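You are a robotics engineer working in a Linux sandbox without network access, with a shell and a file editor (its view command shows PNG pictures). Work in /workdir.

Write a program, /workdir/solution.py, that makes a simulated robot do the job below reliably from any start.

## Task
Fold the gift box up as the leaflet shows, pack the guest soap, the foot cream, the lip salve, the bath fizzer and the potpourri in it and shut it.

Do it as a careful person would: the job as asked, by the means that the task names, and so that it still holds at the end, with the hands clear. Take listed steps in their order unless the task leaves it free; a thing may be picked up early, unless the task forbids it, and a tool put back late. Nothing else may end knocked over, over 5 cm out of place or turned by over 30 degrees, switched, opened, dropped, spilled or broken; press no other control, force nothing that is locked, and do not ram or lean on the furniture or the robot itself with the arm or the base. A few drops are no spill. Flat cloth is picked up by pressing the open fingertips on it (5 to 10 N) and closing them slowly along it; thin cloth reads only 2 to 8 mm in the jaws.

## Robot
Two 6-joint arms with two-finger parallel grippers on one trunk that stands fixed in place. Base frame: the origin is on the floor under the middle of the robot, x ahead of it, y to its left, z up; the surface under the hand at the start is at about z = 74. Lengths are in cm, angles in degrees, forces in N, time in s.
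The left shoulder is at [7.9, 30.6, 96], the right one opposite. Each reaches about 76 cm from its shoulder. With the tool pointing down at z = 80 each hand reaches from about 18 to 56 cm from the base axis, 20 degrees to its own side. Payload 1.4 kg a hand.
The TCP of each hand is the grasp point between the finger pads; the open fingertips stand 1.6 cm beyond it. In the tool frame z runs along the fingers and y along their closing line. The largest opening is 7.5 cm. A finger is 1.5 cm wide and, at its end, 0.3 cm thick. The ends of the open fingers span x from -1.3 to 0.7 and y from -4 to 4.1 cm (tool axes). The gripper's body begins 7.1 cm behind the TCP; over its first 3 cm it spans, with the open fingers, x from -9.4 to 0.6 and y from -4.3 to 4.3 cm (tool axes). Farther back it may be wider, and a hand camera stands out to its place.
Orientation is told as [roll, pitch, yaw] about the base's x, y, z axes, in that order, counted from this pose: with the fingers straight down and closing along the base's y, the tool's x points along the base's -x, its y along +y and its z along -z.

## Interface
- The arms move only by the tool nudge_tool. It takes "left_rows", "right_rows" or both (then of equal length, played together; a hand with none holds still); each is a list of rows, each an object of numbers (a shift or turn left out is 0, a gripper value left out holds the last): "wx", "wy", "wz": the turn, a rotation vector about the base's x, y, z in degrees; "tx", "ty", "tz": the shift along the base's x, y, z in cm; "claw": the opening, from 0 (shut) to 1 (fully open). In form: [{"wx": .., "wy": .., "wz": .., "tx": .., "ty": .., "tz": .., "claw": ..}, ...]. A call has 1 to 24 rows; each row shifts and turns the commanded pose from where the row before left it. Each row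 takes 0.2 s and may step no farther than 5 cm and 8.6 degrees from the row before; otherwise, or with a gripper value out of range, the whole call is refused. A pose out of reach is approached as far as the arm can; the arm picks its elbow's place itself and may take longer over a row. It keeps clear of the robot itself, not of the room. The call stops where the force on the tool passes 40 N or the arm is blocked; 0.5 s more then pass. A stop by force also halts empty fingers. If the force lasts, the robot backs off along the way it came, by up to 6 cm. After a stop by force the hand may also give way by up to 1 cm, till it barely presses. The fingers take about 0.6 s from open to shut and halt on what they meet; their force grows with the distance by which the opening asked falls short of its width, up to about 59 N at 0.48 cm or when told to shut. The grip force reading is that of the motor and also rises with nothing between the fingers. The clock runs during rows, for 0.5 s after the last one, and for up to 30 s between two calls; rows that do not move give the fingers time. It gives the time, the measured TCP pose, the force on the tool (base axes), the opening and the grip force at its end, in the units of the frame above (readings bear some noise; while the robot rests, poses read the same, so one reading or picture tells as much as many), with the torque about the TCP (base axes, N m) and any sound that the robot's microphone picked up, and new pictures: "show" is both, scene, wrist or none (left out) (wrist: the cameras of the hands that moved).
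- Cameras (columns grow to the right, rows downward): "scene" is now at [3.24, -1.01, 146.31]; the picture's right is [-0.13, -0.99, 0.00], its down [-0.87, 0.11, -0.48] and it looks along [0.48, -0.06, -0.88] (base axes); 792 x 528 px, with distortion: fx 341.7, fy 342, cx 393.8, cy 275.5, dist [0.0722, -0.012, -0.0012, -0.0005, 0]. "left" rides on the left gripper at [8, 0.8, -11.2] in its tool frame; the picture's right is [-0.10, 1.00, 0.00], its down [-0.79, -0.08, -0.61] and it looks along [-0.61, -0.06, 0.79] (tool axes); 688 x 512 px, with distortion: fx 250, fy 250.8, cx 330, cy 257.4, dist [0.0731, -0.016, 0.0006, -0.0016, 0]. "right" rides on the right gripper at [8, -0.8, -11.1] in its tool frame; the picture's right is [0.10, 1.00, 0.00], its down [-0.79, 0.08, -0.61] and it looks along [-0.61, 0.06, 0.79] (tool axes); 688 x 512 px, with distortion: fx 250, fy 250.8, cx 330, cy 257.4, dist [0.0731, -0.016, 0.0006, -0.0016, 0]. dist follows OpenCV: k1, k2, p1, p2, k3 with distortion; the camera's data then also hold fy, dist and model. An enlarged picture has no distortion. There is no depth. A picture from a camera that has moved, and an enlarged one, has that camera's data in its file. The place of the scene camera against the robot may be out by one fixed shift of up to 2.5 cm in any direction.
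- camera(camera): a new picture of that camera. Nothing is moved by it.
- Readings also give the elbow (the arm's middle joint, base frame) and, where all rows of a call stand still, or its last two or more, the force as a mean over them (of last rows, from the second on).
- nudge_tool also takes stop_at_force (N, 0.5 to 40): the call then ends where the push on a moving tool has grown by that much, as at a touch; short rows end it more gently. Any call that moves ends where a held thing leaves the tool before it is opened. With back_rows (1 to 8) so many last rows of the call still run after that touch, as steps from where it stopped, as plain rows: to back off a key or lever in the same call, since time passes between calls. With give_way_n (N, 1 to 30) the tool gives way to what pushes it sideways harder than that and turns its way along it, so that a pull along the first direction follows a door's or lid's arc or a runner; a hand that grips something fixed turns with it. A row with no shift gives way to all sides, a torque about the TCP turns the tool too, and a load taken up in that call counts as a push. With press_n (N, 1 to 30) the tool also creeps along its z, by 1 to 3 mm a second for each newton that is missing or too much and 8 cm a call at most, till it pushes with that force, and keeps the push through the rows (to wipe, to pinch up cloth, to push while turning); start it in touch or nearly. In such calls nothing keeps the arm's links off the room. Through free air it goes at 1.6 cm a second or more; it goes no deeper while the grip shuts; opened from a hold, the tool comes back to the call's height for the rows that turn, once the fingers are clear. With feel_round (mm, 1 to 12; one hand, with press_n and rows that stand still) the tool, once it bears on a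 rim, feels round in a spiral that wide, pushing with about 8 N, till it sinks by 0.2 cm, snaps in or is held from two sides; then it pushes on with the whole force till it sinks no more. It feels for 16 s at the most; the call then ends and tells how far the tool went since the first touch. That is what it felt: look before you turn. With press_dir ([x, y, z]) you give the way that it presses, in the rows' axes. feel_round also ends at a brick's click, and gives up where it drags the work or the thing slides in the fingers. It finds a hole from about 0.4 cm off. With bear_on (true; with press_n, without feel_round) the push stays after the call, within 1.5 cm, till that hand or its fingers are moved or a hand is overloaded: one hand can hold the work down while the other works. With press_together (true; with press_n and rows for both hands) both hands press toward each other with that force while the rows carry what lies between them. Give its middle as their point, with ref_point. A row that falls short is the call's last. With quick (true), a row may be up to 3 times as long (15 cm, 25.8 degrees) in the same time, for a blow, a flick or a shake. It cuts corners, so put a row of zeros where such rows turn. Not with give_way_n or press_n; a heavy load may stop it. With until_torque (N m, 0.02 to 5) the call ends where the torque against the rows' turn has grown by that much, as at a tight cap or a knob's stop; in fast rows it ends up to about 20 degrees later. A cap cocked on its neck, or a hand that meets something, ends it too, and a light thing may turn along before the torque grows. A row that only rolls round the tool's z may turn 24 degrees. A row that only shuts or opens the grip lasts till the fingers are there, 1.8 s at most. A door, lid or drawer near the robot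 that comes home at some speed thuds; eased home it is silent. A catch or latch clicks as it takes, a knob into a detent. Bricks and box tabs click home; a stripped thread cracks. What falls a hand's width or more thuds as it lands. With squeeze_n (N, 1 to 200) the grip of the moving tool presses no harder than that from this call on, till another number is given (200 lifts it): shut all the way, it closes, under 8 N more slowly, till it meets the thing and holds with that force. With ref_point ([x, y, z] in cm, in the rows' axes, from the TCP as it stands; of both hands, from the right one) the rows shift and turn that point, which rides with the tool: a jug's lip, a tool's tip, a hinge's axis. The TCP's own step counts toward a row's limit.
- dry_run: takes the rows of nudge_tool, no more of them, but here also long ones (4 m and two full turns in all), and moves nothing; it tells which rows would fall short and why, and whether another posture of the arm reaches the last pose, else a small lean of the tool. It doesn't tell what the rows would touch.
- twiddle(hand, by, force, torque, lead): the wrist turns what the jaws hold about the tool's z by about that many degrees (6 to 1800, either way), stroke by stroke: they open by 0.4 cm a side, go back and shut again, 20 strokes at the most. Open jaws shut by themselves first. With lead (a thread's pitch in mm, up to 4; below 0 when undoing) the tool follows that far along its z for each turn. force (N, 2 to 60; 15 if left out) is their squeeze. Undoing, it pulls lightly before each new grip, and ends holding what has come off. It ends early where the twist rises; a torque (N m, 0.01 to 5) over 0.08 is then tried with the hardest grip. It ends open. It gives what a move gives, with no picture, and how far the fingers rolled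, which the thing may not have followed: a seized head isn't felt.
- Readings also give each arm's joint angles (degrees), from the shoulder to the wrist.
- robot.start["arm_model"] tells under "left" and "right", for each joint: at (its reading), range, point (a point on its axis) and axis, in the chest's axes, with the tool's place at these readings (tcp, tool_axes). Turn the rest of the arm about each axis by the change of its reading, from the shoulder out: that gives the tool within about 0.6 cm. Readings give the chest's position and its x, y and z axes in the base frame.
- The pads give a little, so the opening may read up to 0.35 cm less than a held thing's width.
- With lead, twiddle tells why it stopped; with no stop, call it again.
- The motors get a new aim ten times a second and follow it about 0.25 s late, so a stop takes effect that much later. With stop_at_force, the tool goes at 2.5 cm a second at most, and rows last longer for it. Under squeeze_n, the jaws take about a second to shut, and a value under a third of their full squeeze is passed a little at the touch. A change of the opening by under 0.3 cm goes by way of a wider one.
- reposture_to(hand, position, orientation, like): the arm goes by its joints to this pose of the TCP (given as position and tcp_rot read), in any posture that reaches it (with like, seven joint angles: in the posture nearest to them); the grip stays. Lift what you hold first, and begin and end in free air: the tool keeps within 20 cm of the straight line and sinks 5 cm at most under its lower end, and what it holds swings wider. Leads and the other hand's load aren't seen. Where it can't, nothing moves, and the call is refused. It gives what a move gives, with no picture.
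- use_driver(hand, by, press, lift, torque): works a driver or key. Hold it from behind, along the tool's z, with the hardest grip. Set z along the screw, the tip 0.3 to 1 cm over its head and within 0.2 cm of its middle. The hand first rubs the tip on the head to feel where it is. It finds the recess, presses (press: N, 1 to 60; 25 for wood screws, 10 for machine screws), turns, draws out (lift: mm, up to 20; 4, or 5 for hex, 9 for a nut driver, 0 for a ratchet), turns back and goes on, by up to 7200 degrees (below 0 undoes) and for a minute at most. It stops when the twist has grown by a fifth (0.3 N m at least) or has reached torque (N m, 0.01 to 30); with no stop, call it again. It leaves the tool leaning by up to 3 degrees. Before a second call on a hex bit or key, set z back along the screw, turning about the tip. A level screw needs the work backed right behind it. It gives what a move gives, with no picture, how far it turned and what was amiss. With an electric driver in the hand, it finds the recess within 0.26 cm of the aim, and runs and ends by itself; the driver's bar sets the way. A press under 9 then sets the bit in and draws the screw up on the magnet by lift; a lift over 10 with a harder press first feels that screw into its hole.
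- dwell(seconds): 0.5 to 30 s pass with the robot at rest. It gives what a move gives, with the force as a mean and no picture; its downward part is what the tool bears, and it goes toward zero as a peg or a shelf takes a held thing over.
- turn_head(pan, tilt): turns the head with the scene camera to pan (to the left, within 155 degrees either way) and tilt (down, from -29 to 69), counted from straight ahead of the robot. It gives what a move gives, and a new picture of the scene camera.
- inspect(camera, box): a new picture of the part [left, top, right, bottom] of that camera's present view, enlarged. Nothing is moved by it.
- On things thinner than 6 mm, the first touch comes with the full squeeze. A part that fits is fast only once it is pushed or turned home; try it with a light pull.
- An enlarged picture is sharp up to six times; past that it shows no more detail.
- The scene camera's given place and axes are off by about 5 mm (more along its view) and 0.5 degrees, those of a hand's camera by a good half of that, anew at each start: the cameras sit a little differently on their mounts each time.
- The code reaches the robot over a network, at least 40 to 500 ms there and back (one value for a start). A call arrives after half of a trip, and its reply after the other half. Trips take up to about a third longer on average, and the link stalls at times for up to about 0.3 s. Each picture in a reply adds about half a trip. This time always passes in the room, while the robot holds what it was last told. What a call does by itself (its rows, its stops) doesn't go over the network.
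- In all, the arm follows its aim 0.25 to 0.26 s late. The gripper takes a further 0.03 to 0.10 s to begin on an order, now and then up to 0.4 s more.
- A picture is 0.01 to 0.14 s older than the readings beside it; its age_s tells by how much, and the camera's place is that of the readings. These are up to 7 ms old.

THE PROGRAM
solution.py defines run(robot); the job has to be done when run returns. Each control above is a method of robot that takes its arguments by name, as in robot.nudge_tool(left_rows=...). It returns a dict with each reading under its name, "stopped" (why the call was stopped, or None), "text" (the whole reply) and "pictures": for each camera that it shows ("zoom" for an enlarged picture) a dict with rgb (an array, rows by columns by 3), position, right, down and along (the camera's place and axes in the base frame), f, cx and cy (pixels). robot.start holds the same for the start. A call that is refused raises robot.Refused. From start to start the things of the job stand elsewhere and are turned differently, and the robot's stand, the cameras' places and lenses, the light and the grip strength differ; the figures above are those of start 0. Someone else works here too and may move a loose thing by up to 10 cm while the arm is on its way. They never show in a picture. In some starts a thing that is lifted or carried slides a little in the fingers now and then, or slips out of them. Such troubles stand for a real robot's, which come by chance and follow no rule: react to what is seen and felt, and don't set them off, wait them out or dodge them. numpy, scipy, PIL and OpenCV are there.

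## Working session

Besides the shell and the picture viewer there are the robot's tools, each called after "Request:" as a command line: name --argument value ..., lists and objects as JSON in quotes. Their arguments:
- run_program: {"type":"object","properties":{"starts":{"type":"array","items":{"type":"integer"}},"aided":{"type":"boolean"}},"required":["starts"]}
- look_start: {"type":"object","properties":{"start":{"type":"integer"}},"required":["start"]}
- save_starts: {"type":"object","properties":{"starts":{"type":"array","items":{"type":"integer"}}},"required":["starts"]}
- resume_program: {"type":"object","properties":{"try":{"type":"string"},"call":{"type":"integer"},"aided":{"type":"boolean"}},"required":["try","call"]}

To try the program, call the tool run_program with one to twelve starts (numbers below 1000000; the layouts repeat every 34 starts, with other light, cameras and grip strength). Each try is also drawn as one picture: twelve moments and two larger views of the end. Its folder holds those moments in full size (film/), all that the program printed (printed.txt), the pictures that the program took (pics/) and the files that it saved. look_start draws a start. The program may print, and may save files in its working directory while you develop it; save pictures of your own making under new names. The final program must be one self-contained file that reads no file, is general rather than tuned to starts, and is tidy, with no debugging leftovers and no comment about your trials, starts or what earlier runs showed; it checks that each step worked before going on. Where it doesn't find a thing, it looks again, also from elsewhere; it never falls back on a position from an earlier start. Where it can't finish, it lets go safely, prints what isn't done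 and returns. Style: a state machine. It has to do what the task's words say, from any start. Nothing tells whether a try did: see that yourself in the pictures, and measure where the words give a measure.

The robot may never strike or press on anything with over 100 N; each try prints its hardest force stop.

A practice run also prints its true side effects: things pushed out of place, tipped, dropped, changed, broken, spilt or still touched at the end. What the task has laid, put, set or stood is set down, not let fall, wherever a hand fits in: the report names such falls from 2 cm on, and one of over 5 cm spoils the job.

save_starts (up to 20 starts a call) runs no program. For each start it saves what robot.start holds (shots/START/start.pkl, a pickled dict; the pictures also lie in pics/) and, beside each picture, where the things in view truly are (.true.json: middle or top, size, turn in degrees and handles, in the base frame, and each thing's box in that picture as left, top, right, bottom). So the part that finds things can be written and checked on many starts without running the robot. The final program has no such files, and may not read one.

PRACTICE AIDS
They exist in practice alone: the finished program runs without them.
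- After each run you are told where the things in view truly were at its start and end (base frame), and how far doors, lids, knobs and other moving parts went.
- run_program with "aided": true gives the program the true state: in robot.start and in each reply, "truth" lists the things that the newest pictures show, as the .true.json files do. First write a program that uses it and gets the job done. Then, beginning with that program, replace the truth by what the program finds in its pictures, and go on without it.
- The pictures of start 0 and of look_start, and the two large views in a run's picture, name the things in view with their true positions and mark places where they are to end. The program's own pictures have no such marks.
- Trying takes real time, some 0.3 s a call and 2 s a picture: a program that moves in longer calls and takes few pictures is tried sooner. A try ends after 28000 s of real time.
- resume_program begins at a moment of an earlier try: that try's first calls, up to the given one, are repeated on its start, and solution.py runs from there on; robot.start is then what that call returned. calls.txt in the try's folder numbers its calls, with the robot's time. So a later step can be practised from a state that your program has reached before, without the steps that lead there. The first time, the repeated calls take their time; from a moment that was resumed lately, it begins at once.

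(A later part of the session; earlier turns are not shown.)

```bash
cd /workdir && cat folding.py
```

```text
from bench import *


# ---------------------------------------------------------------- folding

SIGN = {'near': -1, 'far': 1, 'front': -1, 'back': 1}


class Section:
    """Hand poses in an upright plane across a hinge. Tilt moves the wrist outward, lean toward the camera's side."""

    def __init__(self, box, out, camera, offset, lean):
        self.box, self.out, self.camera, self.offset, self.lean = box, out, camera, offset, lean

    def way(self, angle):
        return between(self.out, UP, angle)

    def middle(self, point, tilt, width=None, force=None):
        """The middle between the fingertips at the point."""
        back = self.way(90 - tilt)
        return self.box.aim(self.offset + point + back * .9 * sind(self.lean), -between(back, self.camera, self.lean),
                            self.camera, width, force)

    def outer(self, point, tilt, width, force=None, lean=None, twist=0):
        """The corner of the outer fingertip at the point."""
        lean = self.lean if lean is None else lean
        back, camera = self.way(90 - tilt), between(self.camera, self.way(-tilt), twist)
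        across, edge = between(self.way(-tilt), -self.camera, twist), between(camera, -back, lean)
        return self.box.aim(self.offset + point + .9 * edge - across * width / 2, -between(back, camera, lean), edge, width, force)

    def inner(self, point, tilt, width, force):
        """The inner fingertip at the point."""
        return self.middle(point + self.way(-tilt) * width / 2, tilt, width, force)


class Folding(Bench):
    """The strokes that fold the card."""

    def catch(self, arm, section, reach, radius, push):
        """Rock a fingertip under the edge of the flat card. Gives the hand's poses along the arc of that edge."""
        out, rocked = section.out, dict(lean=-5, twist=10)
        start = out * (reach + 1.3)
        self.travel({arm: section.outer(start + 6 * UP, 7, OPEN, **rocked)}, squeeze_n=200)
        self.move({arm: [section.outer(start + UP, 7, OPEN, **rocked)]})
        self.move({arm: [section.outer(start - .2 * UP, 7, OPEN, **rocked), Aim(force=-3 * UP),
                         section.outer(out * (reach - 1) - .2 * UP, 7, OPEN, -2 * UP - push * out, **rocked), STAY]}, step=.4)
        pivot = out * (min(self.box.local(arm.seen_tip) @ out + 3.5, reach) - radius)

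        def on_arc(slope, tilt, depth, squeeze, width, force, **pose):
            point = pivot + section.way(slope) * (radius - squeeze) - section.way(90 - tilt) * depth
            return section.outer(point, tilt, width, force, **pose)

        force, slope = .5 * UP - push * out, 90 / radius
        self.move({arm: [on_arc(0, 7, .15, 1, OPEN, force, **rocked), on_arc(slope, 7, .15, 1, OPEN, force, **rocked),
                         on_arc(slope, 9, .15, 1, OPEN, force, twist=10), on_arc(2 * slope, 12, .15, 1, OPEN, force)]}, step=.6)
        return on_arc

    def lift_side(self, arm, section, slope, tilt):
        """Tip the card up by the edge of a side and take that side in the jaws."""
        on_arc = self.catch(arm, section, SIDE_END, SIDE_END + HALF_WIDTH, 4)
        force, light = UP - 4 * section.out, -2 * section.way(-tilt)
        self.move({arm: [on_arc(20, 14, .3, .5, OPEN, force), on_arc(30, 16, .5, 0, 6, force)]}, step=.8)
        self.move({arm: [on_arc(slope, tilt, 2.6, 0, 3.5, light)]}, step=.8)
        self.move({arm: [on_arc(slope, tilt, 2.6, 0, 0, light), STAY, STAY, STAY]})
        self.check_grip(arm, .06, 2.5)

    def roll_side(self, arm, section, hinge):
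        """Turn the side in the jaws over until it keeps its crease, and let it go."""
        def held(angle, lift=0):
            return section.middle(hinge + (CARD + lift) * UP + section.way(angle) * 1.9, 90 - angle, 0, ZERO)

        self.move({arm: [held(77, 3), held(92)]})
        self.move({arm: [held(115), held(137)]})
        self.wait(3)
        self.move({arm: [held(100), held(78, 1.5)]})
        self.release(arm, 2)

    def take_wall(self, arm, place):
        """Grip a standing side from above."""
        out, angle = SIGN[place] * X, self.angles[place + ' side']
        end = Y if arm is self.aft else -Y
        section = Section(self.box, out, end, ZERO, 22)

        def held(radius, width=None):
            return section.middle(HALF_WIDTH * out + section.way(angle) * radius, 5, width)

        self.travel({arm: held(9, 5)})
        self.grip(arm, held(2.2), .06, .7)

    def push_over(self, arm, place, force):
        """Press a side far inward with a fingertip, so that it springs back to upright."""
        out, end = SIGN[place] * X, SIGN[place] * Y
        section, hinge = Section(self.box, out, end, 4 * end, 15), HALF_WIDTH * out

        def against(angle, push):
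            point = hinge + section.way(angle) * 3.4 + section.way(angle - 90) * .15 + .3 * out
            return section.middle(point, 0, 0, push * section.way(angle + 90))

        outside = hinge + out * (WALL * cosd(self.angles[place + ' side']) + 1.8)
        self.travel({arm: section.middle(outside + 8 * UP, 0, 0)})
        self.move({arm: [section.middle(outside + 3.4 * UP, 0), against(90, 2), against(110, 4), against(130, 6),
                         against(150, force), STAY]}, step=1)
        self.wait(8)
        self.move({arm: [against(150, 4), against(120, 2), against(90, 0), section.middle(hinge + 1.8 * out + 3.4 * UP, 0),
                         section.middle(hinge + 1.8 * out + 10 * UP, 0)]}, step=1.5)

    def turn_ear(self, arm, place, end, top):
        """Grip an ear from above and swing it in to the top angle."""
        out, along = SIGN[place] * X, SIGN[end] * Y
        corner, rest = HALF_WIDTH * out + 8.82 * along, self.angles[f'{place} {end} ear']
        first, radius = (max(rest, 0), 4.3) if place == 'far' else (max(rest, 20), 3.3)

        def held(angle, height=2.9, width=None, jaws=None):
            return self.box.aim(corner + height * UP + between(along, -out, angle) * radius, -UP,
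                                SIGN[place] * between(along, -out, angle if jaws is None else jaws), width)

        self.travel({arm: held(rest - 8, 9, 4.5, first)})
        self.move({arm: [held(rest - 8, 2.9, 4.5, first), STAY]}, step=1.2)
        self.grip(arm, held(first, width=0), .06, .7)
        self.move({arm: [held(angle) for angle in np.linspace(first, top, 12)[1:]]})
        self.wait(5)
        self.move({arm: [held(angle) for angle in np.linspace(top, 92, 5)[1:]]})
        self.release(arm, 2.5, 7)

    def raise_front(self, arm):
        """Sweep the front wall up and push its inner part over the ears."""
        section = Section(self.box, -Y, -X, .9 * X, 22)
        on_arc = self.catch(arm, section, FRONT_END, FRONT_END - HALF_DEPTH, 5)
        self.move({arm: [on_arc(30, 10, .3, .5, 6, 4 * Y + UP), on_arc(50, 5, .3, 0, 4, 3 * Y + UP)]}, step=.8)
        self.move({arm: [on_arc(70, 0, .3, 0, 3, 2.5 * Y), on_arc(88, 0, .5, 0, 3, 2.5 * Y)]}, step=.8)
        section, hinge = Section(self.box, -Y, -X, ZERO, 0), -HALF_DEPTH * Y

        def over(angle, push):
            rim = .68 * np.clip((angle - 60) / 30, 0, 1)
            point = hinge + WALL * UP + rim * Y + section.way(90 + angle) * (3.8 - rim) + section.way(angle) * .15
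            return section.middle(point + 2 * Y, 0, 4, -push * section.way(angle))

        self.move({arm: [over(15, 3), over(30, 5)]}, step=.8)
        self.move({arm: [over(45, 5.5), over(60, 5.5), over(75, 6), over(90, 8)]}, step=.8)
        self.wait(6)
        self.move({arm: [over(60, 2), over(30, 0), over(0, 0), section.middle(hinge - 2.5 * Y + 9 * UP, 0),
                         section.middle(hinge - 2.5 * Y + 13 * UP, 0)]}, step=1.2)

    def roll_front(self, arm):
        """Draw the creased inner wall down inside the front wall and pinch the two together."""
        section = Section(self.box, -Y, -X, ZERO, 0)

        def at(y, z, tilt, width=5, force=ZERO):
            return section.inner((y - HALF_DEPTH) * Y + z * UP, tilt, width, force)

        self.travel({arm: at(-5.5, 13, 38)}, squeeze_n=200)
        self.move({arm: [at(-5, 7, 38), at(0, 7.2, 38, 5, 1.5 * Y), at(2.8, 6.6, 38, 4.6, 2 * Y - 2 * UP)]}, step=.9)
        self.move({arm: [at(3.6, 5.3, 25, 4.4, -6 * UP), STAY, at(3.5, 3.8, 10, 4, -10 * UP), STAY, at(2.9, 2.8, 5, 3.4, -9 * UP),
                         STAY, at(2, 2.2, 0, 2.4, -6 * UP), STAY]}, step=.4, swing=3)
        self.pinch_front(arm)

    def pinch_front(self, arm):
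        """Pinch the two layers of the front wall, then hold them lightly and stroke them down, so that the tabs drop in."""
        def at(tilt, width=None, force=None):
            return self.box.aim([0, -8.85, 2], between(-UP, Y, tilt), -X, width, force)

        self.move({arm: [at(0, 0, -3 * UP), STAY, STAY, STAY]}, step=.4, squeeze_n=200)
        self.check_grip(arm, .6, 1.3, 'inner wall')
        arm.holds = False
        for tilt in (0, 5, -5):
            if self.body.heard.count('click') < 2:
                self.move({arm: [at(tilt, force=-8 * UP), STAY, STAY, Aim(force=ZERO), STAY]}, swing=2, squeeze_n=14)
        self.release(arm, 4, 10)

    def seat_front(self, arm, force):
        """Press on the rim of the front wall until its tabs go home."""
        self.travel({arm: self.box.aim([0, -8.9, 10], [0, .1, -1], -Y, OPEN)})
        self.move({arm: [self.box.aim([0, -8.9, 6.1])]})
        self.move({arm: [self.box.aim([0, -8.9, 5.2]), Aim(force=-force * UP), STAY]}, step=.4)
        self.rise(arm, 10)

    def take_front(self, arm):
        """Grip the front wall from above."""
        self.travel({arm: self.box.aim([-2, -8.85, 9], between(-UP, X, 30), -X, 5)})
        self.grip(arm, self.box.aim([-2, -8.85, 2.3]), .55, 1.3)

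    def scoop_flap(self, arm, holder):
        """Tip the box to get a finger under the flat flap, and take it in the jaws."""
        section = Section(self.box, Y, -X, 2.9 * X, 18)
        self.travel({arm: section.outer((FLAP_END + 1.5) * Y + 6 * UP, 35, OPEN)}, squeeze_n=200)
        self.move({arm: [section.outer((FLAP_END + 1.5) * Y + 1.3 * UP, 35, OPEN)]})
        tip, R = holder.tip, holder.R
        pitch, heel = turn(np.cross(self.box.axes @ Y, UP) * 9), self.box.at(-9.3 * Y)
        self.move({holder: [Aim(force=UP), Aim(heel + pitch @ (tip - heel) + UP, pitch @ R), STAY]}, swing=4)
        self.move({arm: [section.outer((FLAP_END - 2.5) * Y + 1.3 * UP, 35, OPEN)]}, step=1)
        self.move({arm: [section.outer((FLAP_END - 2) * Y + 2.2 * UP, 35, OPEN)], holder: [Aim(tip, R), Aim(force=-10 * UP)]},
                  step=1, swing=4)

        def under(slope, tilt, width, force):
            return section.outer(11 * Y + section.way(slope) * 24.6 - section.way(90 - tilt) * 2.2, tilt, width, force)

        self.move({arm: [under(20, 35, OPEN, -2 * Y), under(35, 40, OPEN, -2 * Y)]}, step=1.2)
        self.grip(arm, under(45, 40, 0, ZERO), .06, 1.2)

    def crease_lid(self, arm):
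        """Swing the back wall up by the flap, then push along the lid so that it bends at its own crease."""
        section = Section(self.box, Y, -X, 2 * X, 20)

        def held(back, lid, force=None):
            hand = min(lid, 100)
            point = HALF_DEPTH * Y + WALL * section.way(back) + 17 * section.way(lid) + 2 * section.way(hand)
            return section.middle(point, 90 - hand, None, force)

        self.move({arm: [held(55, 70), held(75, 90), held(90, 112)]})
        self.wait(6)
        self.move({arm: [held(65, 112, -6 * section.way(112)), held(42, 108, -7 * section.way(108))]}, step=.8)
        self.wait(4)
        self.move({arm: [held(45, 78, ZERO)]})
        self.release(arm, 5, 5)

    def turn_wing(self, arm, place, top):
        """Grip a wing from the flap's end and swing it in to the top angle."""
        out, rest = SIGN[place] * X, self.angles[place + ' wing']
        first, lift = (max(rest, 0), 5) if place == 'far' else (max(rest, 20), 0)

        def held(angle, distance=12.5, width=None, jaws=None):
            back = self.angles['back'] + lift * max(0, angle - first) / (top - first)
            lid = back + self.angles['lid']
            up_lid, inward = between(Y, UP, lid), between(Y, UP, lid + 90)
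            point = 8.2 * out + HALF_DEPTH * Y + WALL * between(Y, UP, back) + distance * up_lid + 3 * between(out, inward, angle)
            return self.box.aim(point, -up_lid, -between(out, inward, angle if jaws is None else jaws), width)

        self.travel({arm: held(rest, 24, 6, first)})
        self.move({arm: [held(rest, 12.5, 6, first), STAY]}, step=1.5)
        self.grip(arm, held(first, width=0), .06, .7)
        self.move({arm: [held(angle) for angle in np.linspace(first, top, 12)[1:]]})
        self.wait(7)
        self.move({arm: [held(angle) for angle in np.linspace(top, 88, 6)[1:]]})
        self.release(arm, 1.5, 11.5)

    def turn_flap(self, arm, swing):
        """Grip the flap and swing it toward the box."""
        section, back, lid = Section(self.box, Y, -X, ZERO, 15), self.angles['back'], self.angles['back'] + self.angles['lid']

        def held(angle, radius=1.8, width=None):
            sag = 15 * max(0, angle - self.angles['flap']) / (swing - self.angles['flap'])
            point = HALF_DEPTH * Y + WALL * section.way(back - sag) + LID * section.way(lid - sag) + radius * section.way(lid + angle)
            return section.middle(point, 90 - lid - angle, width)

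        self.travel({arm: held(self.angles['flap'], 8, 6)})
        self.grip(arm, held(self.angles['flap']), .06, .7)
        self.move({arm: [held(angle) for angle in np.linspace(self.angles['flap'], swing, 6)[1:]]})
        self.angles['flap'] = 50
        self.move({arm: [held(50)]})
        self.release(arm, 3, 6)

    def shut_lid(self):
        """Push the back wall up and the lid down with one hand, while a finger of the other guides the flap in."""
        fore, aft = self.fore, self.aft
        behind, ahead = Section(self.box, Y, -X, ZERO, 12), Section(self.box, -Y, -X, ZERO, 12)

        def back(y, z, tilt, force=ZERO):
            return behind.middle(y * Y + (z - .3) * UP - behind.way(-tilt) * OPEN / 2, tilt, OPEN, force)

        def front(y, z, tilt, force=ZERO):
            return ahead.middle(y * Y + (z - .2) * UP, tilt, 0, force)

        self.travel({fore: front(-13, 8, 45), aft: back(34, 9, 55)}, squeeze_n=200)
        self.move({fore: [front(-11, 3, 45), front(-9.8, 3, 45)], aft: [back(25, 5, 55), back(22, 3, 55)]})
        self.move({aft: [back(19.8, 2.7, 55), back(16.4, 3.6, 55, -2 * Y), back(13.4, 3.9, 55, -2.5 * Y), back(10, 3.7, 55, -3 * Y - UP)],
                   fore: [STAY, front(-9.8, 3, 45, 2 * Y), STAY, front(-9.8, 3, 45, 3 * Y)]}, step=.8)
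        self.move({aft: [back(9.8, 3.7, 41, -3 * Y - 4 * UP), STAY]}, swing=3)
        self.wait(3)
        self.move({fore: [front(-14, 4, 40), front(-13, 7, 0)], aft: [back(9.8, 3.7, 41, -Y - 4 * UP)]})
        self.move({fore: [front(-11, 7, 0), front(-9.7, 6.2, 0, 4 * Y - UP), front(-6.5, 5.7, 10, 6 * Y - UP), STAY],
                   aft: [STAY, back(9.8, 3.7, 41, -4 * Y - UP), back(9.8, 3.7, 41, -6 * Y - UP)]}, step=.5)
        self.move({aft: [back(9.8, 3.7, 18, -5 * Y - 10 * UP), STAY]}, swing=2)
        self.move({fore: [front(-10, 6.5, 10), front(-10, 11, 10), front(-6.5, 11, 20)], aft: [back(9.8, 3.7, 18, -Y - 8 * UP)]})
        self.move({fore: [front(-6.5, 5.4, 20, -8 * UP), STAY]}, step=.6)
        self.wait(5)
        self.move({aft: [back(9.8, 3.7, 18), back(12.4, 7, 24), back(14, 14, 24)]})
        self.move({fore: [front(-6.5, 5.4, 20), front(-6.5, 14, 20)]})
```

```bash
cd /workdir && cat sight.py
```

```text
from motion import *


# ---------------------------------------------------------------- the card

TABLE = 74.
CARD = .3
HALF_WIDTH, HALF_DEPTH, WALL, LID = 8.66, 9.17, 5.08, 17.32
SIDE_END, FRONT_END, FLAP_END = 13.8, 19.85, 35.75


class Panel:
    """One panel of the flat blank. Its outline starts and ends on its hinge; 'cut' lists the edges that are cut."""

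    def __init__(self, parent, outline, cut, mirror=(1, 1)):
        self.parent = parent
        self.corners = np.c_[np.array(outline) * mirror, np.zeros(len(outline))]
        spans = np.roll(self.corners, -1, 0) - self.corners
        self.outward = np.array([unit(np.cross(span, UP)) for span in spans])
        self.outward *= np.sign(self.outward[0] @ (self.corners[0] - self.corners.mean(0)))
        self.bounds = (self.outward * self.corners).sum(1)
        self.axis = np.cross(UP, self.outward[-1])
        marks = [(corner + span * t / np.linalg.norm(span), out, i in cut)
                 for i, (corner, span, out) in enumerate(zip(self.corners, spans, self.outward))
                 for t in np.arange(.4, np.linalg.norm(span) - .2, .6)]
        self.marks, self.mark_outward, self.mark_cut = map(np.array, zip(*marks))
        low, high = self.corners.min(0), self.corners.max(0)
        inside = grid(np.arange(low[0] + .8, high[0], 1.3), np.arange(low[1] + .8, high[1], 1.3), 0).reshape(-1, 3)
        self.surface = np.vstack([self.marks[::2], inside[(inside @ self.outward.T <= self.bounds).all(1)]])


def strip(half_width, start, end):
    return [(-half_width, start), (-half_width, end), (half_width, end), (half_width, start)]


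PANELS = {'base': Panel(None, strip(8.66, -9.17, 9.17), ()),
          'front': Panel('base', strip(8.8, -9.17, -14.26), (0, 2)),
          'top': Panel('front', strip(8.45, -14.26, -14.94), (0, 2)),
          'inner': Panel('top', strip(8.4, -14.94, -19.85), (0, 1, 2)),
          'back': Panel('base', strip(8.8, 9.17, 14.25), (0, 2)),
          'lid': Panel('back', strip(8.2, 14.25, 31.57), ()),
          'flap': Panel('lid', [(-7.7, 31.57), (-6.6, 35.75), (6.6, 35.75), (7.7, 31.57)], (0, 1, 2))}
for _place, _x in (('near', -1), ('far', 1)):
    PANELS[_place + ' side'] = Panel('base', [(8.66, -8.82), (13.8, -8.82), (13.8, 8.82), (8.66, 8.82)], (1,), (_x, 1))
    PANELS[_place + ' wing'] = Panel('lid', [(8.2, 15), (10.2, 15.9), (11.7, 17.5), (12.5, 19.6), (12.5, 29.1),
                                             (8.2, 30.7)], range(5), (_x, 1))
    for _end, _y in (('front', -1), ('back', 1)):
        PANELS[f'{_place} {_end} ear'] = Panel(_place + ' side', [(8.9, 8.82), (8.9, 14.65), (12.6, 14.65),
                                                                  (13.65, 12.8), (13.65, 8.82)], range(4), (_x, _y))


class Shape:
    """The card with its hinges at given angles, in the frame of its base."""

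    def __init__(self, angles):
        self.poses = {'base': (np.eye(3), UP * CARD / 2)}
        for name, panel in list(PANELS.items())[1:]:
            R, shift = self.poses[panel.parent]
            bent = R @ turn(panel.axis * angles[name]) if angles.get(name) else R
            self.poses[name] = bent, shift + (R - bent) @ panel.corners[0]

    def first_hit(self, eye, points):
        """How far behind each point the line of sight first meets the card (below 0: before it)."""
        rays, best = points - eye, np.full(len(points), np.inf)
        for name, panel in PANELS.items():
            R, shift = self.poses[name]
            start, along = (eye - shift) @ R, rays @ R
            t = (np.sign(start[2]) * CARD / 2 - start[2]) / (along[:, 2] + 1e-9)
            inside = ((start + t[:, None] * along) @ panel.outward.T <= panel.bounds + .1).all(1) & (t > 0)
            best[inside] = np.minimum(best, t)[inside]
        return (best - 1) * np.linalg.norm(rays, axis=1)

    def edges(self, names=PANELS):
        return np.concatenate([PANELS[name].marks @ self.poses[name][0].T + self.poses[name][1] for name in names])

    def surface(self):
        return np.concatenate([PANELS[name].surface @ R.T + shift for name, (R, shift) in self.poses.items()])

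    def outline(self, eye, names=PANELS):
        """Points of these panels where the pink ends as seen from the eye, and the way across the edge at each."""
        outward = np.concatenate([PANELS[name].mark_outward @ self.poses[name][0].T for name in names])
        face = np.concatenate([np.tile(self.poses[name][0][:, 2], (len(PANELS[name].marks), 1)) for name in names])
        cut = np.concatenate([PANELS[name].mark_cut for name in names])
        points = self.edges(names)
        view = (eye - points) / np.linalg.norm(eye - points, axis=1)[:, None]
        face *= np.sign((face * view).sum(1))[:, None]
        points += face * CARD / 2
        across = np.cross(np.cross(face, outward), view)
        across /= np.linalg.norm(across, axis=1)[:, None]
        free = np.isinf([self.first_hit(eye, points + gap * across) for gap in (.25, .5)]).all(0)
        seen = (self.first_hit(eye, points) > -.4) & (free | cut & ((outward * view).sum(1) > .5))
        return points[seen], across[seen]


class Frame:
    """Where the box stands: x across it, away from the robot, y toward its lid."""

    def __init__(self, x, y, yaw, hand):
        self.place, self.hand = np.array([x, y, yaw], float), hand
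        self.centre = np.array([x, y, TABLE])
        self.axes = turn(UP * yaw) @ np.diag([1., hand, 1.])

    def moved(self, change):
        return Frame(*(self.place + change), self.hand)

    def at(self, points):
        return self.centre + np.asarray(points, float) @ self.axes.T

    def local(self, points):
        return (points - self.centre) @ self.axes

    def aim(self, tip=None, along=None, camera=None, width=None, force=None):
        return Aim(None if tip is None else self.at(tip),
                   None if along is None else tool_axes(self.axes @ along, self.axes @ camera),
                   width, None if force is None else self.axes @ force)


# ---------------------------------------------------------------- seeing

class Picture:
    """One picture with its colour maps and its camera, which is turned by R and shifted."""

    def __init__(self, data, R, shift):
        self.eye = R @ data['position'] + shift
        self.axes = np.array([data['right'], data['down'], data['along']]) @ R.T
        self.K = np.array([[data['f'], 0, data['cx']], [0, data.get('fy', data['f']), data['cy']], [0, 0, 1.]])
        self.dist = np.array(data.get('dist', np.zeros(5)), float)
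        red, green, blue = cv2.GaussianBlur(data['rgb'].astype(np.float32), (0, 0), 1).transpose(2, 0, 1)
        self.light = (red + green + blue) / 3
        self.red, self.blue = (red - green) / (red + green + 20), (blue - green) / (blue + green + 20)
        glare = 1 + 2.5 * np.clip((red - 246) / 6, 0, 1) * np.clip((self.blue + .035) / .015, 0, 1)
        pink = self.red * glare + np.minimum(0, self.blue + .05) - np.maximum(0, self.blue - .08)
        around = np.maximum(cv2.GaussianBlur(self.red, (0, 0), 4), .03)
        self.pink = np.clip(np.minimum(pink / .14, (self.red / around - .72) / .2), 0, 1)

    def pixel(self, points):
        x, y, z = np.moveaxis((points - self.eye) @ self.axes.T, -1, 0)
        x, y = x / np.maximum(z, .1), y / np.maximum(z, .1)
        r = np.minimum(x * x + y * y, 3.5)
        k1, k2, p1, p2, k3 = self.dist
        s = 1 + r * (k1 + r * (k2 + r * k3)) + 2 * p1 * y + 2 * p2 * x
        return np.stack([x * s + p2 * r, y * s + p1 * r], -1) * np.diag(self.K)[:2] + self.K[:2, 2]

    def blobs(self, mask, z):
        """The outlines of the patches in a mask, laid on the level z, the largest first."""
        mask = cv2.morphologyEx(mask.astype(np.uint8), cv2.MORPH_OPEN, np.ones((3, 3)))
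        outlines = []
        for contour in cv2.findContours(mask, cv2.RETR_EXTERNAL, cv2.CHAIN_APPROX_NONE)[0]:
            flat = cv2.undistortPoints(contour.astype(float), self.K, self.dist)[:, 0]
            rays = np.c_[flat, np.ones(len(flat))] @ self.axes
            if rays[:, 2].max() < -.1:
                outlines.append((self.eye + rays * (z - self.eye[2]) / rays[:, 2:])[:, :2].astype(np.float32))
        return sorted(outlines, key=cv2.contourArea, reverse=True)

    def sample(self, image, points):
        return map_coordinates(image, np.moveaxis(self.pixel(points), -1, 0)[::-1], order=1, cval=np.nan)

    def contrast(self, points, across, gap=.15):
        """How much pinker it is inside the edge than outside."""
        return np.nan_to_num(self.sample(self.pink, points - gap * across) - self.sample(self.pink, points + gap * across))

    def snap(self, points, across, reach):
        """For each point the nearest end of the pink in the picture: its pixel, direction and whether there is one."""
        steps = np.linspace(-reach, reach, 2 * int(reach / .05) + 1)
        drop = self.contrast(points[:, None] + steps[:, None] * across[:, None], across[:, None], .12)
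        best = np.argmax(np.minimum(drop, .4) + .3 * drop - .12 * abs(steps) / reach, 1)
        near = np.maximum(drop, 0) ** 2 * (abs(steps - steps[best, None]) < .2)
        edge = points + across * (near @ steps / (near.sum(1) + 1e-9))[:, None]
        normal = (self.pixel(edge + .1 * across) - self.pixel(edge)) / .1
        found = drop[np.arange(len(best)), best] > .22
        return self.pixel(edge), normal / (normal ** 2).sum(1)[:, None], found

    def fit(self, place, values, points, across, reaches):
        """Adjust the values so that place(values, points) lies on the edges. Gives them and the share that fits."""
        for reach in reaches:
            at = place(values, points)
            pixel, normal, found = self.snap(at, place(values, points + across) - at, reach)
            result = least_squares(lambda v: ((self.pixel(place(v, points)) - pixel) * normal).sum(1) * found,
                                   values, loss='cauchy', f_scale=reach / 6, max_nfev=15)
            values = result.x
        return values, np.mean(found & (abs(result.fun) < .2))

    def match(self, points, across, gap):
        """How well an outline (the last axis but one) lies on the edges, to within about the gap."""
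        return (np.minimum(self.contrast(points, across, gap), .7) - .12).sum(-1)

    def search(self, frame, shape, shifts, turns, gap, names=PANELS):
        """The best of the shifted and turned places of the card, and its score."""
        points, across = (part[::3] for part in shape.outline(frame.local(self.eye), names))
        shifts = grid(shifts, shifts, 0)
        found = []
        for yaw in turns:
            turned = frame.moved([0, 0, yaw])
            scores = self.match(turned.at(points) + shifts[:, None], across @ turned.axes.T, gap)
            found.append((turned.moved(shifts[scores.argmax()]), scores.max()))
        return max(found, key=lambda pair: pair[1])

    def locate(self, frame, shape, reaches, names=PANELS):
        """The place of the card near the given one, and the share of its outline that fits."""
        change, share = self.fit(lambda v, points: frame.moved(v).at(points), np.zeros(3),
                                 *shape.outline(frame.local(self.eye), names), reaches)
        return frame.moved(change), share

    def misfit(self, points, across, pivot, reaches):
        """The shift and the turn about the pivot by which the camera is off, going by edges whose place is known."""
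        return self.fit(lambda v, at: (at - pivot - v[:3]) @ turn(v[3:]) + pivot, np.zeros(6), points, across, reaches)

    def best_angles(self, frame, choices, slack):
        """Of several sets of hinge angles, the one with which the card looks most like the picture."""
        def score(angles):
            points, across = Shape(angles).outline(frame.local(self.eye))
            points, across = frame.at(points), across @ frame.axes.T
            contrast = self.contrast(points + np.linspace(-slack, slack, 5)[:, None, None] * across, across)
            pixels = self.pixel(points) * np.linalg.norm(frame.centre - self.eye) / self.K[0, 0]
            crowding = np.maximum(0, 1 - cdist(pixels, pixels) / 1.2).sum(1)
            return ((np.maximum(contrast.max(0), 0) - .35) / crowding).sum()
        return max(choices, key=score)

    def table_edge(self):
        """How far ahead of the robot the table begins."""
        xs, ys = np.arange(16, 42, .25), np.arange(-44, 45, 1.)
        points = grid(xs, ys, TABLE).reshape(len(xs), -1, 3)
        pale = np.median(np.nan_to_num(self.sample(self.light * (1 + self.blue - self.red), points)), 1)
        return xs[5 + np.argmax(pale[8:] / (pale[:-8] + 5))]

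    def leaflet(self):
        """Points on the leaflet's board, going by the three drawings of its lowest row; none if they are not seen."""
        drawings = [np.r_[outline.mean(0), TABLE] for outline in self.blobs(self.pink > .7, TABLE + 3.8)
                    if 12 < cv2.contourArea(outline) < 150]
        rows = [(left, right) for left, middle, right in itertools.permutations(drawings, 3)
                if 15 < left[1] - right[1] < 38 and abs(left[0] - right[0]) < 16
                and np.linalg.norm(.543 * left + .457 * right - middle) < 1.2]
        if not rows:
            return np.zeros((0, 3))
        left, right = min(rows, key=lambda row: row[0][0] + row[1][0])
        across = (right - left) / .658
        back = np.cross(UP, across)
        slope = between(UP * np.linalg.norm(across), back, 30)
        return left - .064 * back + grid(np.linspace(-.138, .862, 25), np.linspace(0, .72, 18), 0) @ [across, slope, ZERO]


class Item:
    """One of the things to pack: its size, its colour and its spot in the box."""

    def __init__(self, name, size, red, blue, spot, lengthwise=None, top_only=False):
        self.name, self.size, self.red, self.blue = name, np.array(size), red, blue
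        self.spot, self.lengthwise, self.top_only = np.array([*spot, CARD]), lengthwise, top_only
        self.round = size[0] == size[1]
        self.centre, self.yaw = None, 0

    def find(self, picture, floor=TABLE, near=None):
        """Take its place and turn from the picture. Tells whether it is seen there."""
        length, width, height = self.size
        mask = ((picture.red > self.red[0]) & (picture.red < self.red[1]) & (picture.blue > self.blue[0])
                & (picture.blue < self.blue[1]) & (picture.light > 25))
        level = floor + height * (1 if self.top_only else .5)
        angles, yaws = np.arange(0, 180, 7.5), np.arange(0, 180, 1.5)
        ways, off = np.array([cosd(angles), sind(angles)]), angles - yaws[:, None]
        widths = np.full(off.shape, width) if self.round else length * abs(cosd(off)) + width * abs(sind(off))
        found = []
        for outline in picture.blobs(mask, level)[:25]:
            low, high = (outline @ ways).min(0), (outline @ ways).max(0)
            centre = np.r_[np.linalg.lstsq(ways.T, (low + high) / 2, rcond=None)[0], floor]
            flank = abs((centre - picture.eye)[:2] @ ways) * height / (picture.eye[2] - level)
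            errors = high - low + .5 - widths - (0 if self.top_only else flank)
            best = errors.std(1).argmin()
            error = errors[best].std() + abs(errors[best].mean()) / 2
            if error < .8 and 18 < centre[0] < 85 and (near is None or np.linalg.norm(centre - near) < 14):
                found.append((error, yaws[best], centre))
        if found:
            _, self.yaw, self.centre = min(found, key=lambda entry: entry[0])
        return bool(found)

    def rim(self):
        """Points round its foot."""
        ring = np.array([between(X, Y, angle) for angle in range(0, 360, 15)])
        if not self.round:
            ring /= abs(ring).max(1)[:, None]
        return self.centre + ring * self.size / 2 @ turn(UP * self.yaw).T


class Eyes:
    """Takes pictures, with the cameras put where they have been found to be."""

    def __init__(self, body):
        self.body, self.robot = body, body.robot
        self.correction = np.eye(3), ZERO
        self.ahead = None

    def wide(self, pan=0):
        picture = Picture(self.robot.turn_head(pan=pan, tilt=60)['pictures']['scene'], *self.correction)
        if pan:
            self.robot.turn_head(pan=0, tilt=60)
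        else:
            self.ahead = picture
        return picture

    def close(self, points, margin=28):
        """An enlarged picture of the part of the scene that holds these points."""
        pixels, size = self.ahead.pixel(points), self.ahead.light.shape[::-1]
        box = [int(v) for corner in (pixels.min(0) - margin, pixels.max(0) + margin) for v in np.clip(corner, 0, size)]
        return Picture(self.robot.inspect(camera='scene', box=box)['pictures']['zoom'], *self.correction)

    def hand(self, arm):
        self.body.move({arm: [STAY]}, show='wrist')
        R = arm.seen_R @ arm.told_R.T
        shift = arm.seen_tip + arm.seen_R @ arm.camera_shift - R @ arm.told_tip
        return Picture(self.body.reply['pictures'][arm.name], R, shift)

    def hand_pose(self, arm, frame):
        """Joint angles, and the fingertip and tool axes as the hand camera's view of the flat blank shows them."""
        picture = self.hand(arm)
        points, across = Shape({}).outline(frame.local(picture.eye))
        points, across = frame.at(points), across @ frame.axes.T
        lit = picture.sample(picture.light, points) > .45 * np.percentile(picture.light, 60)
        if lit.sum() < 60:
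            return None
        off, share = picture.misfit(points[lit], across[lit], arm.seen_tip, (4, 3, 2, 1, .5, .3))
        return (arm.seen_q, arm.seen_tip + off[:3], turn(off[3:]) @ arm.seen_R) if share > .5 else None

    def level(self, frame):
        """Correct the scene camera so that the flat blank lies on the table. Gives the share of it that fits."""
        flat = Shape({})
        picture = self.close(frame.at(flat.edges()))
        points, across = flat.outline(frame.local(picture.eye))
        off, share = picture.misfit(frame.at(points), across @ frame.axes.T, frame.centre, (2, 1, .5, .3))
        tilt = turn(off[3:] * [1, 1, 0])
        eye = picture.eye + UP * (off[:3] + turn(off[3:]) @ (picture.eye - frame.centre) + frame.centre - picture.eye)
        self.correction = tilt @ self.correction[0], tilt @ (self.correction[1] - picture.eye) + eye
        return share

    def find_fingertips(self, arm):
        """Correct a hand camera's place by where it sees its own open fingertips."""
        picture = self.hand(arm)
        xs, corners = np.arange(2.2, -1.5, -.03), []
        for ys in (np.arange(-5.2, -2.8, .03), np.arange(2.8, 5.2, .03)):
            points = grid(xs, ys, 0).reshape(len(xs), -1, 3)
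            light = picture.sample(picture.light, arm.seen_tip + points @ arm.seen_R.T)
            dark = (light < np.percentile(light, [4, 65]).mean()).astype(np.uint8)
            labels = cv2.connectedComponents(dark)[1]
            finger = points[labels == np.bincount(labels[-1], dark[-1]).argmax()]
            end = np.sort(finger[:, 0])[-min(8, len(finger))]
            corners.append([end, finger[finger[:, 0] > end - .45, 1].mean(), 0])
        eye = (picture.eye - arm.seen_tip) @ arm.seen_R
        shift = .95 * X - eye - (np.mean(corners, 0) - eye) * 8 / (corners[1][1] - corners[0][1])
        sound = abs(corners[0][0] - corners[1][0]) < .25 and np.linalg.norm(shift) < 1.3
        if sound:
            arm.camera_shift = arm.camera_shift + shift
        return sound
```

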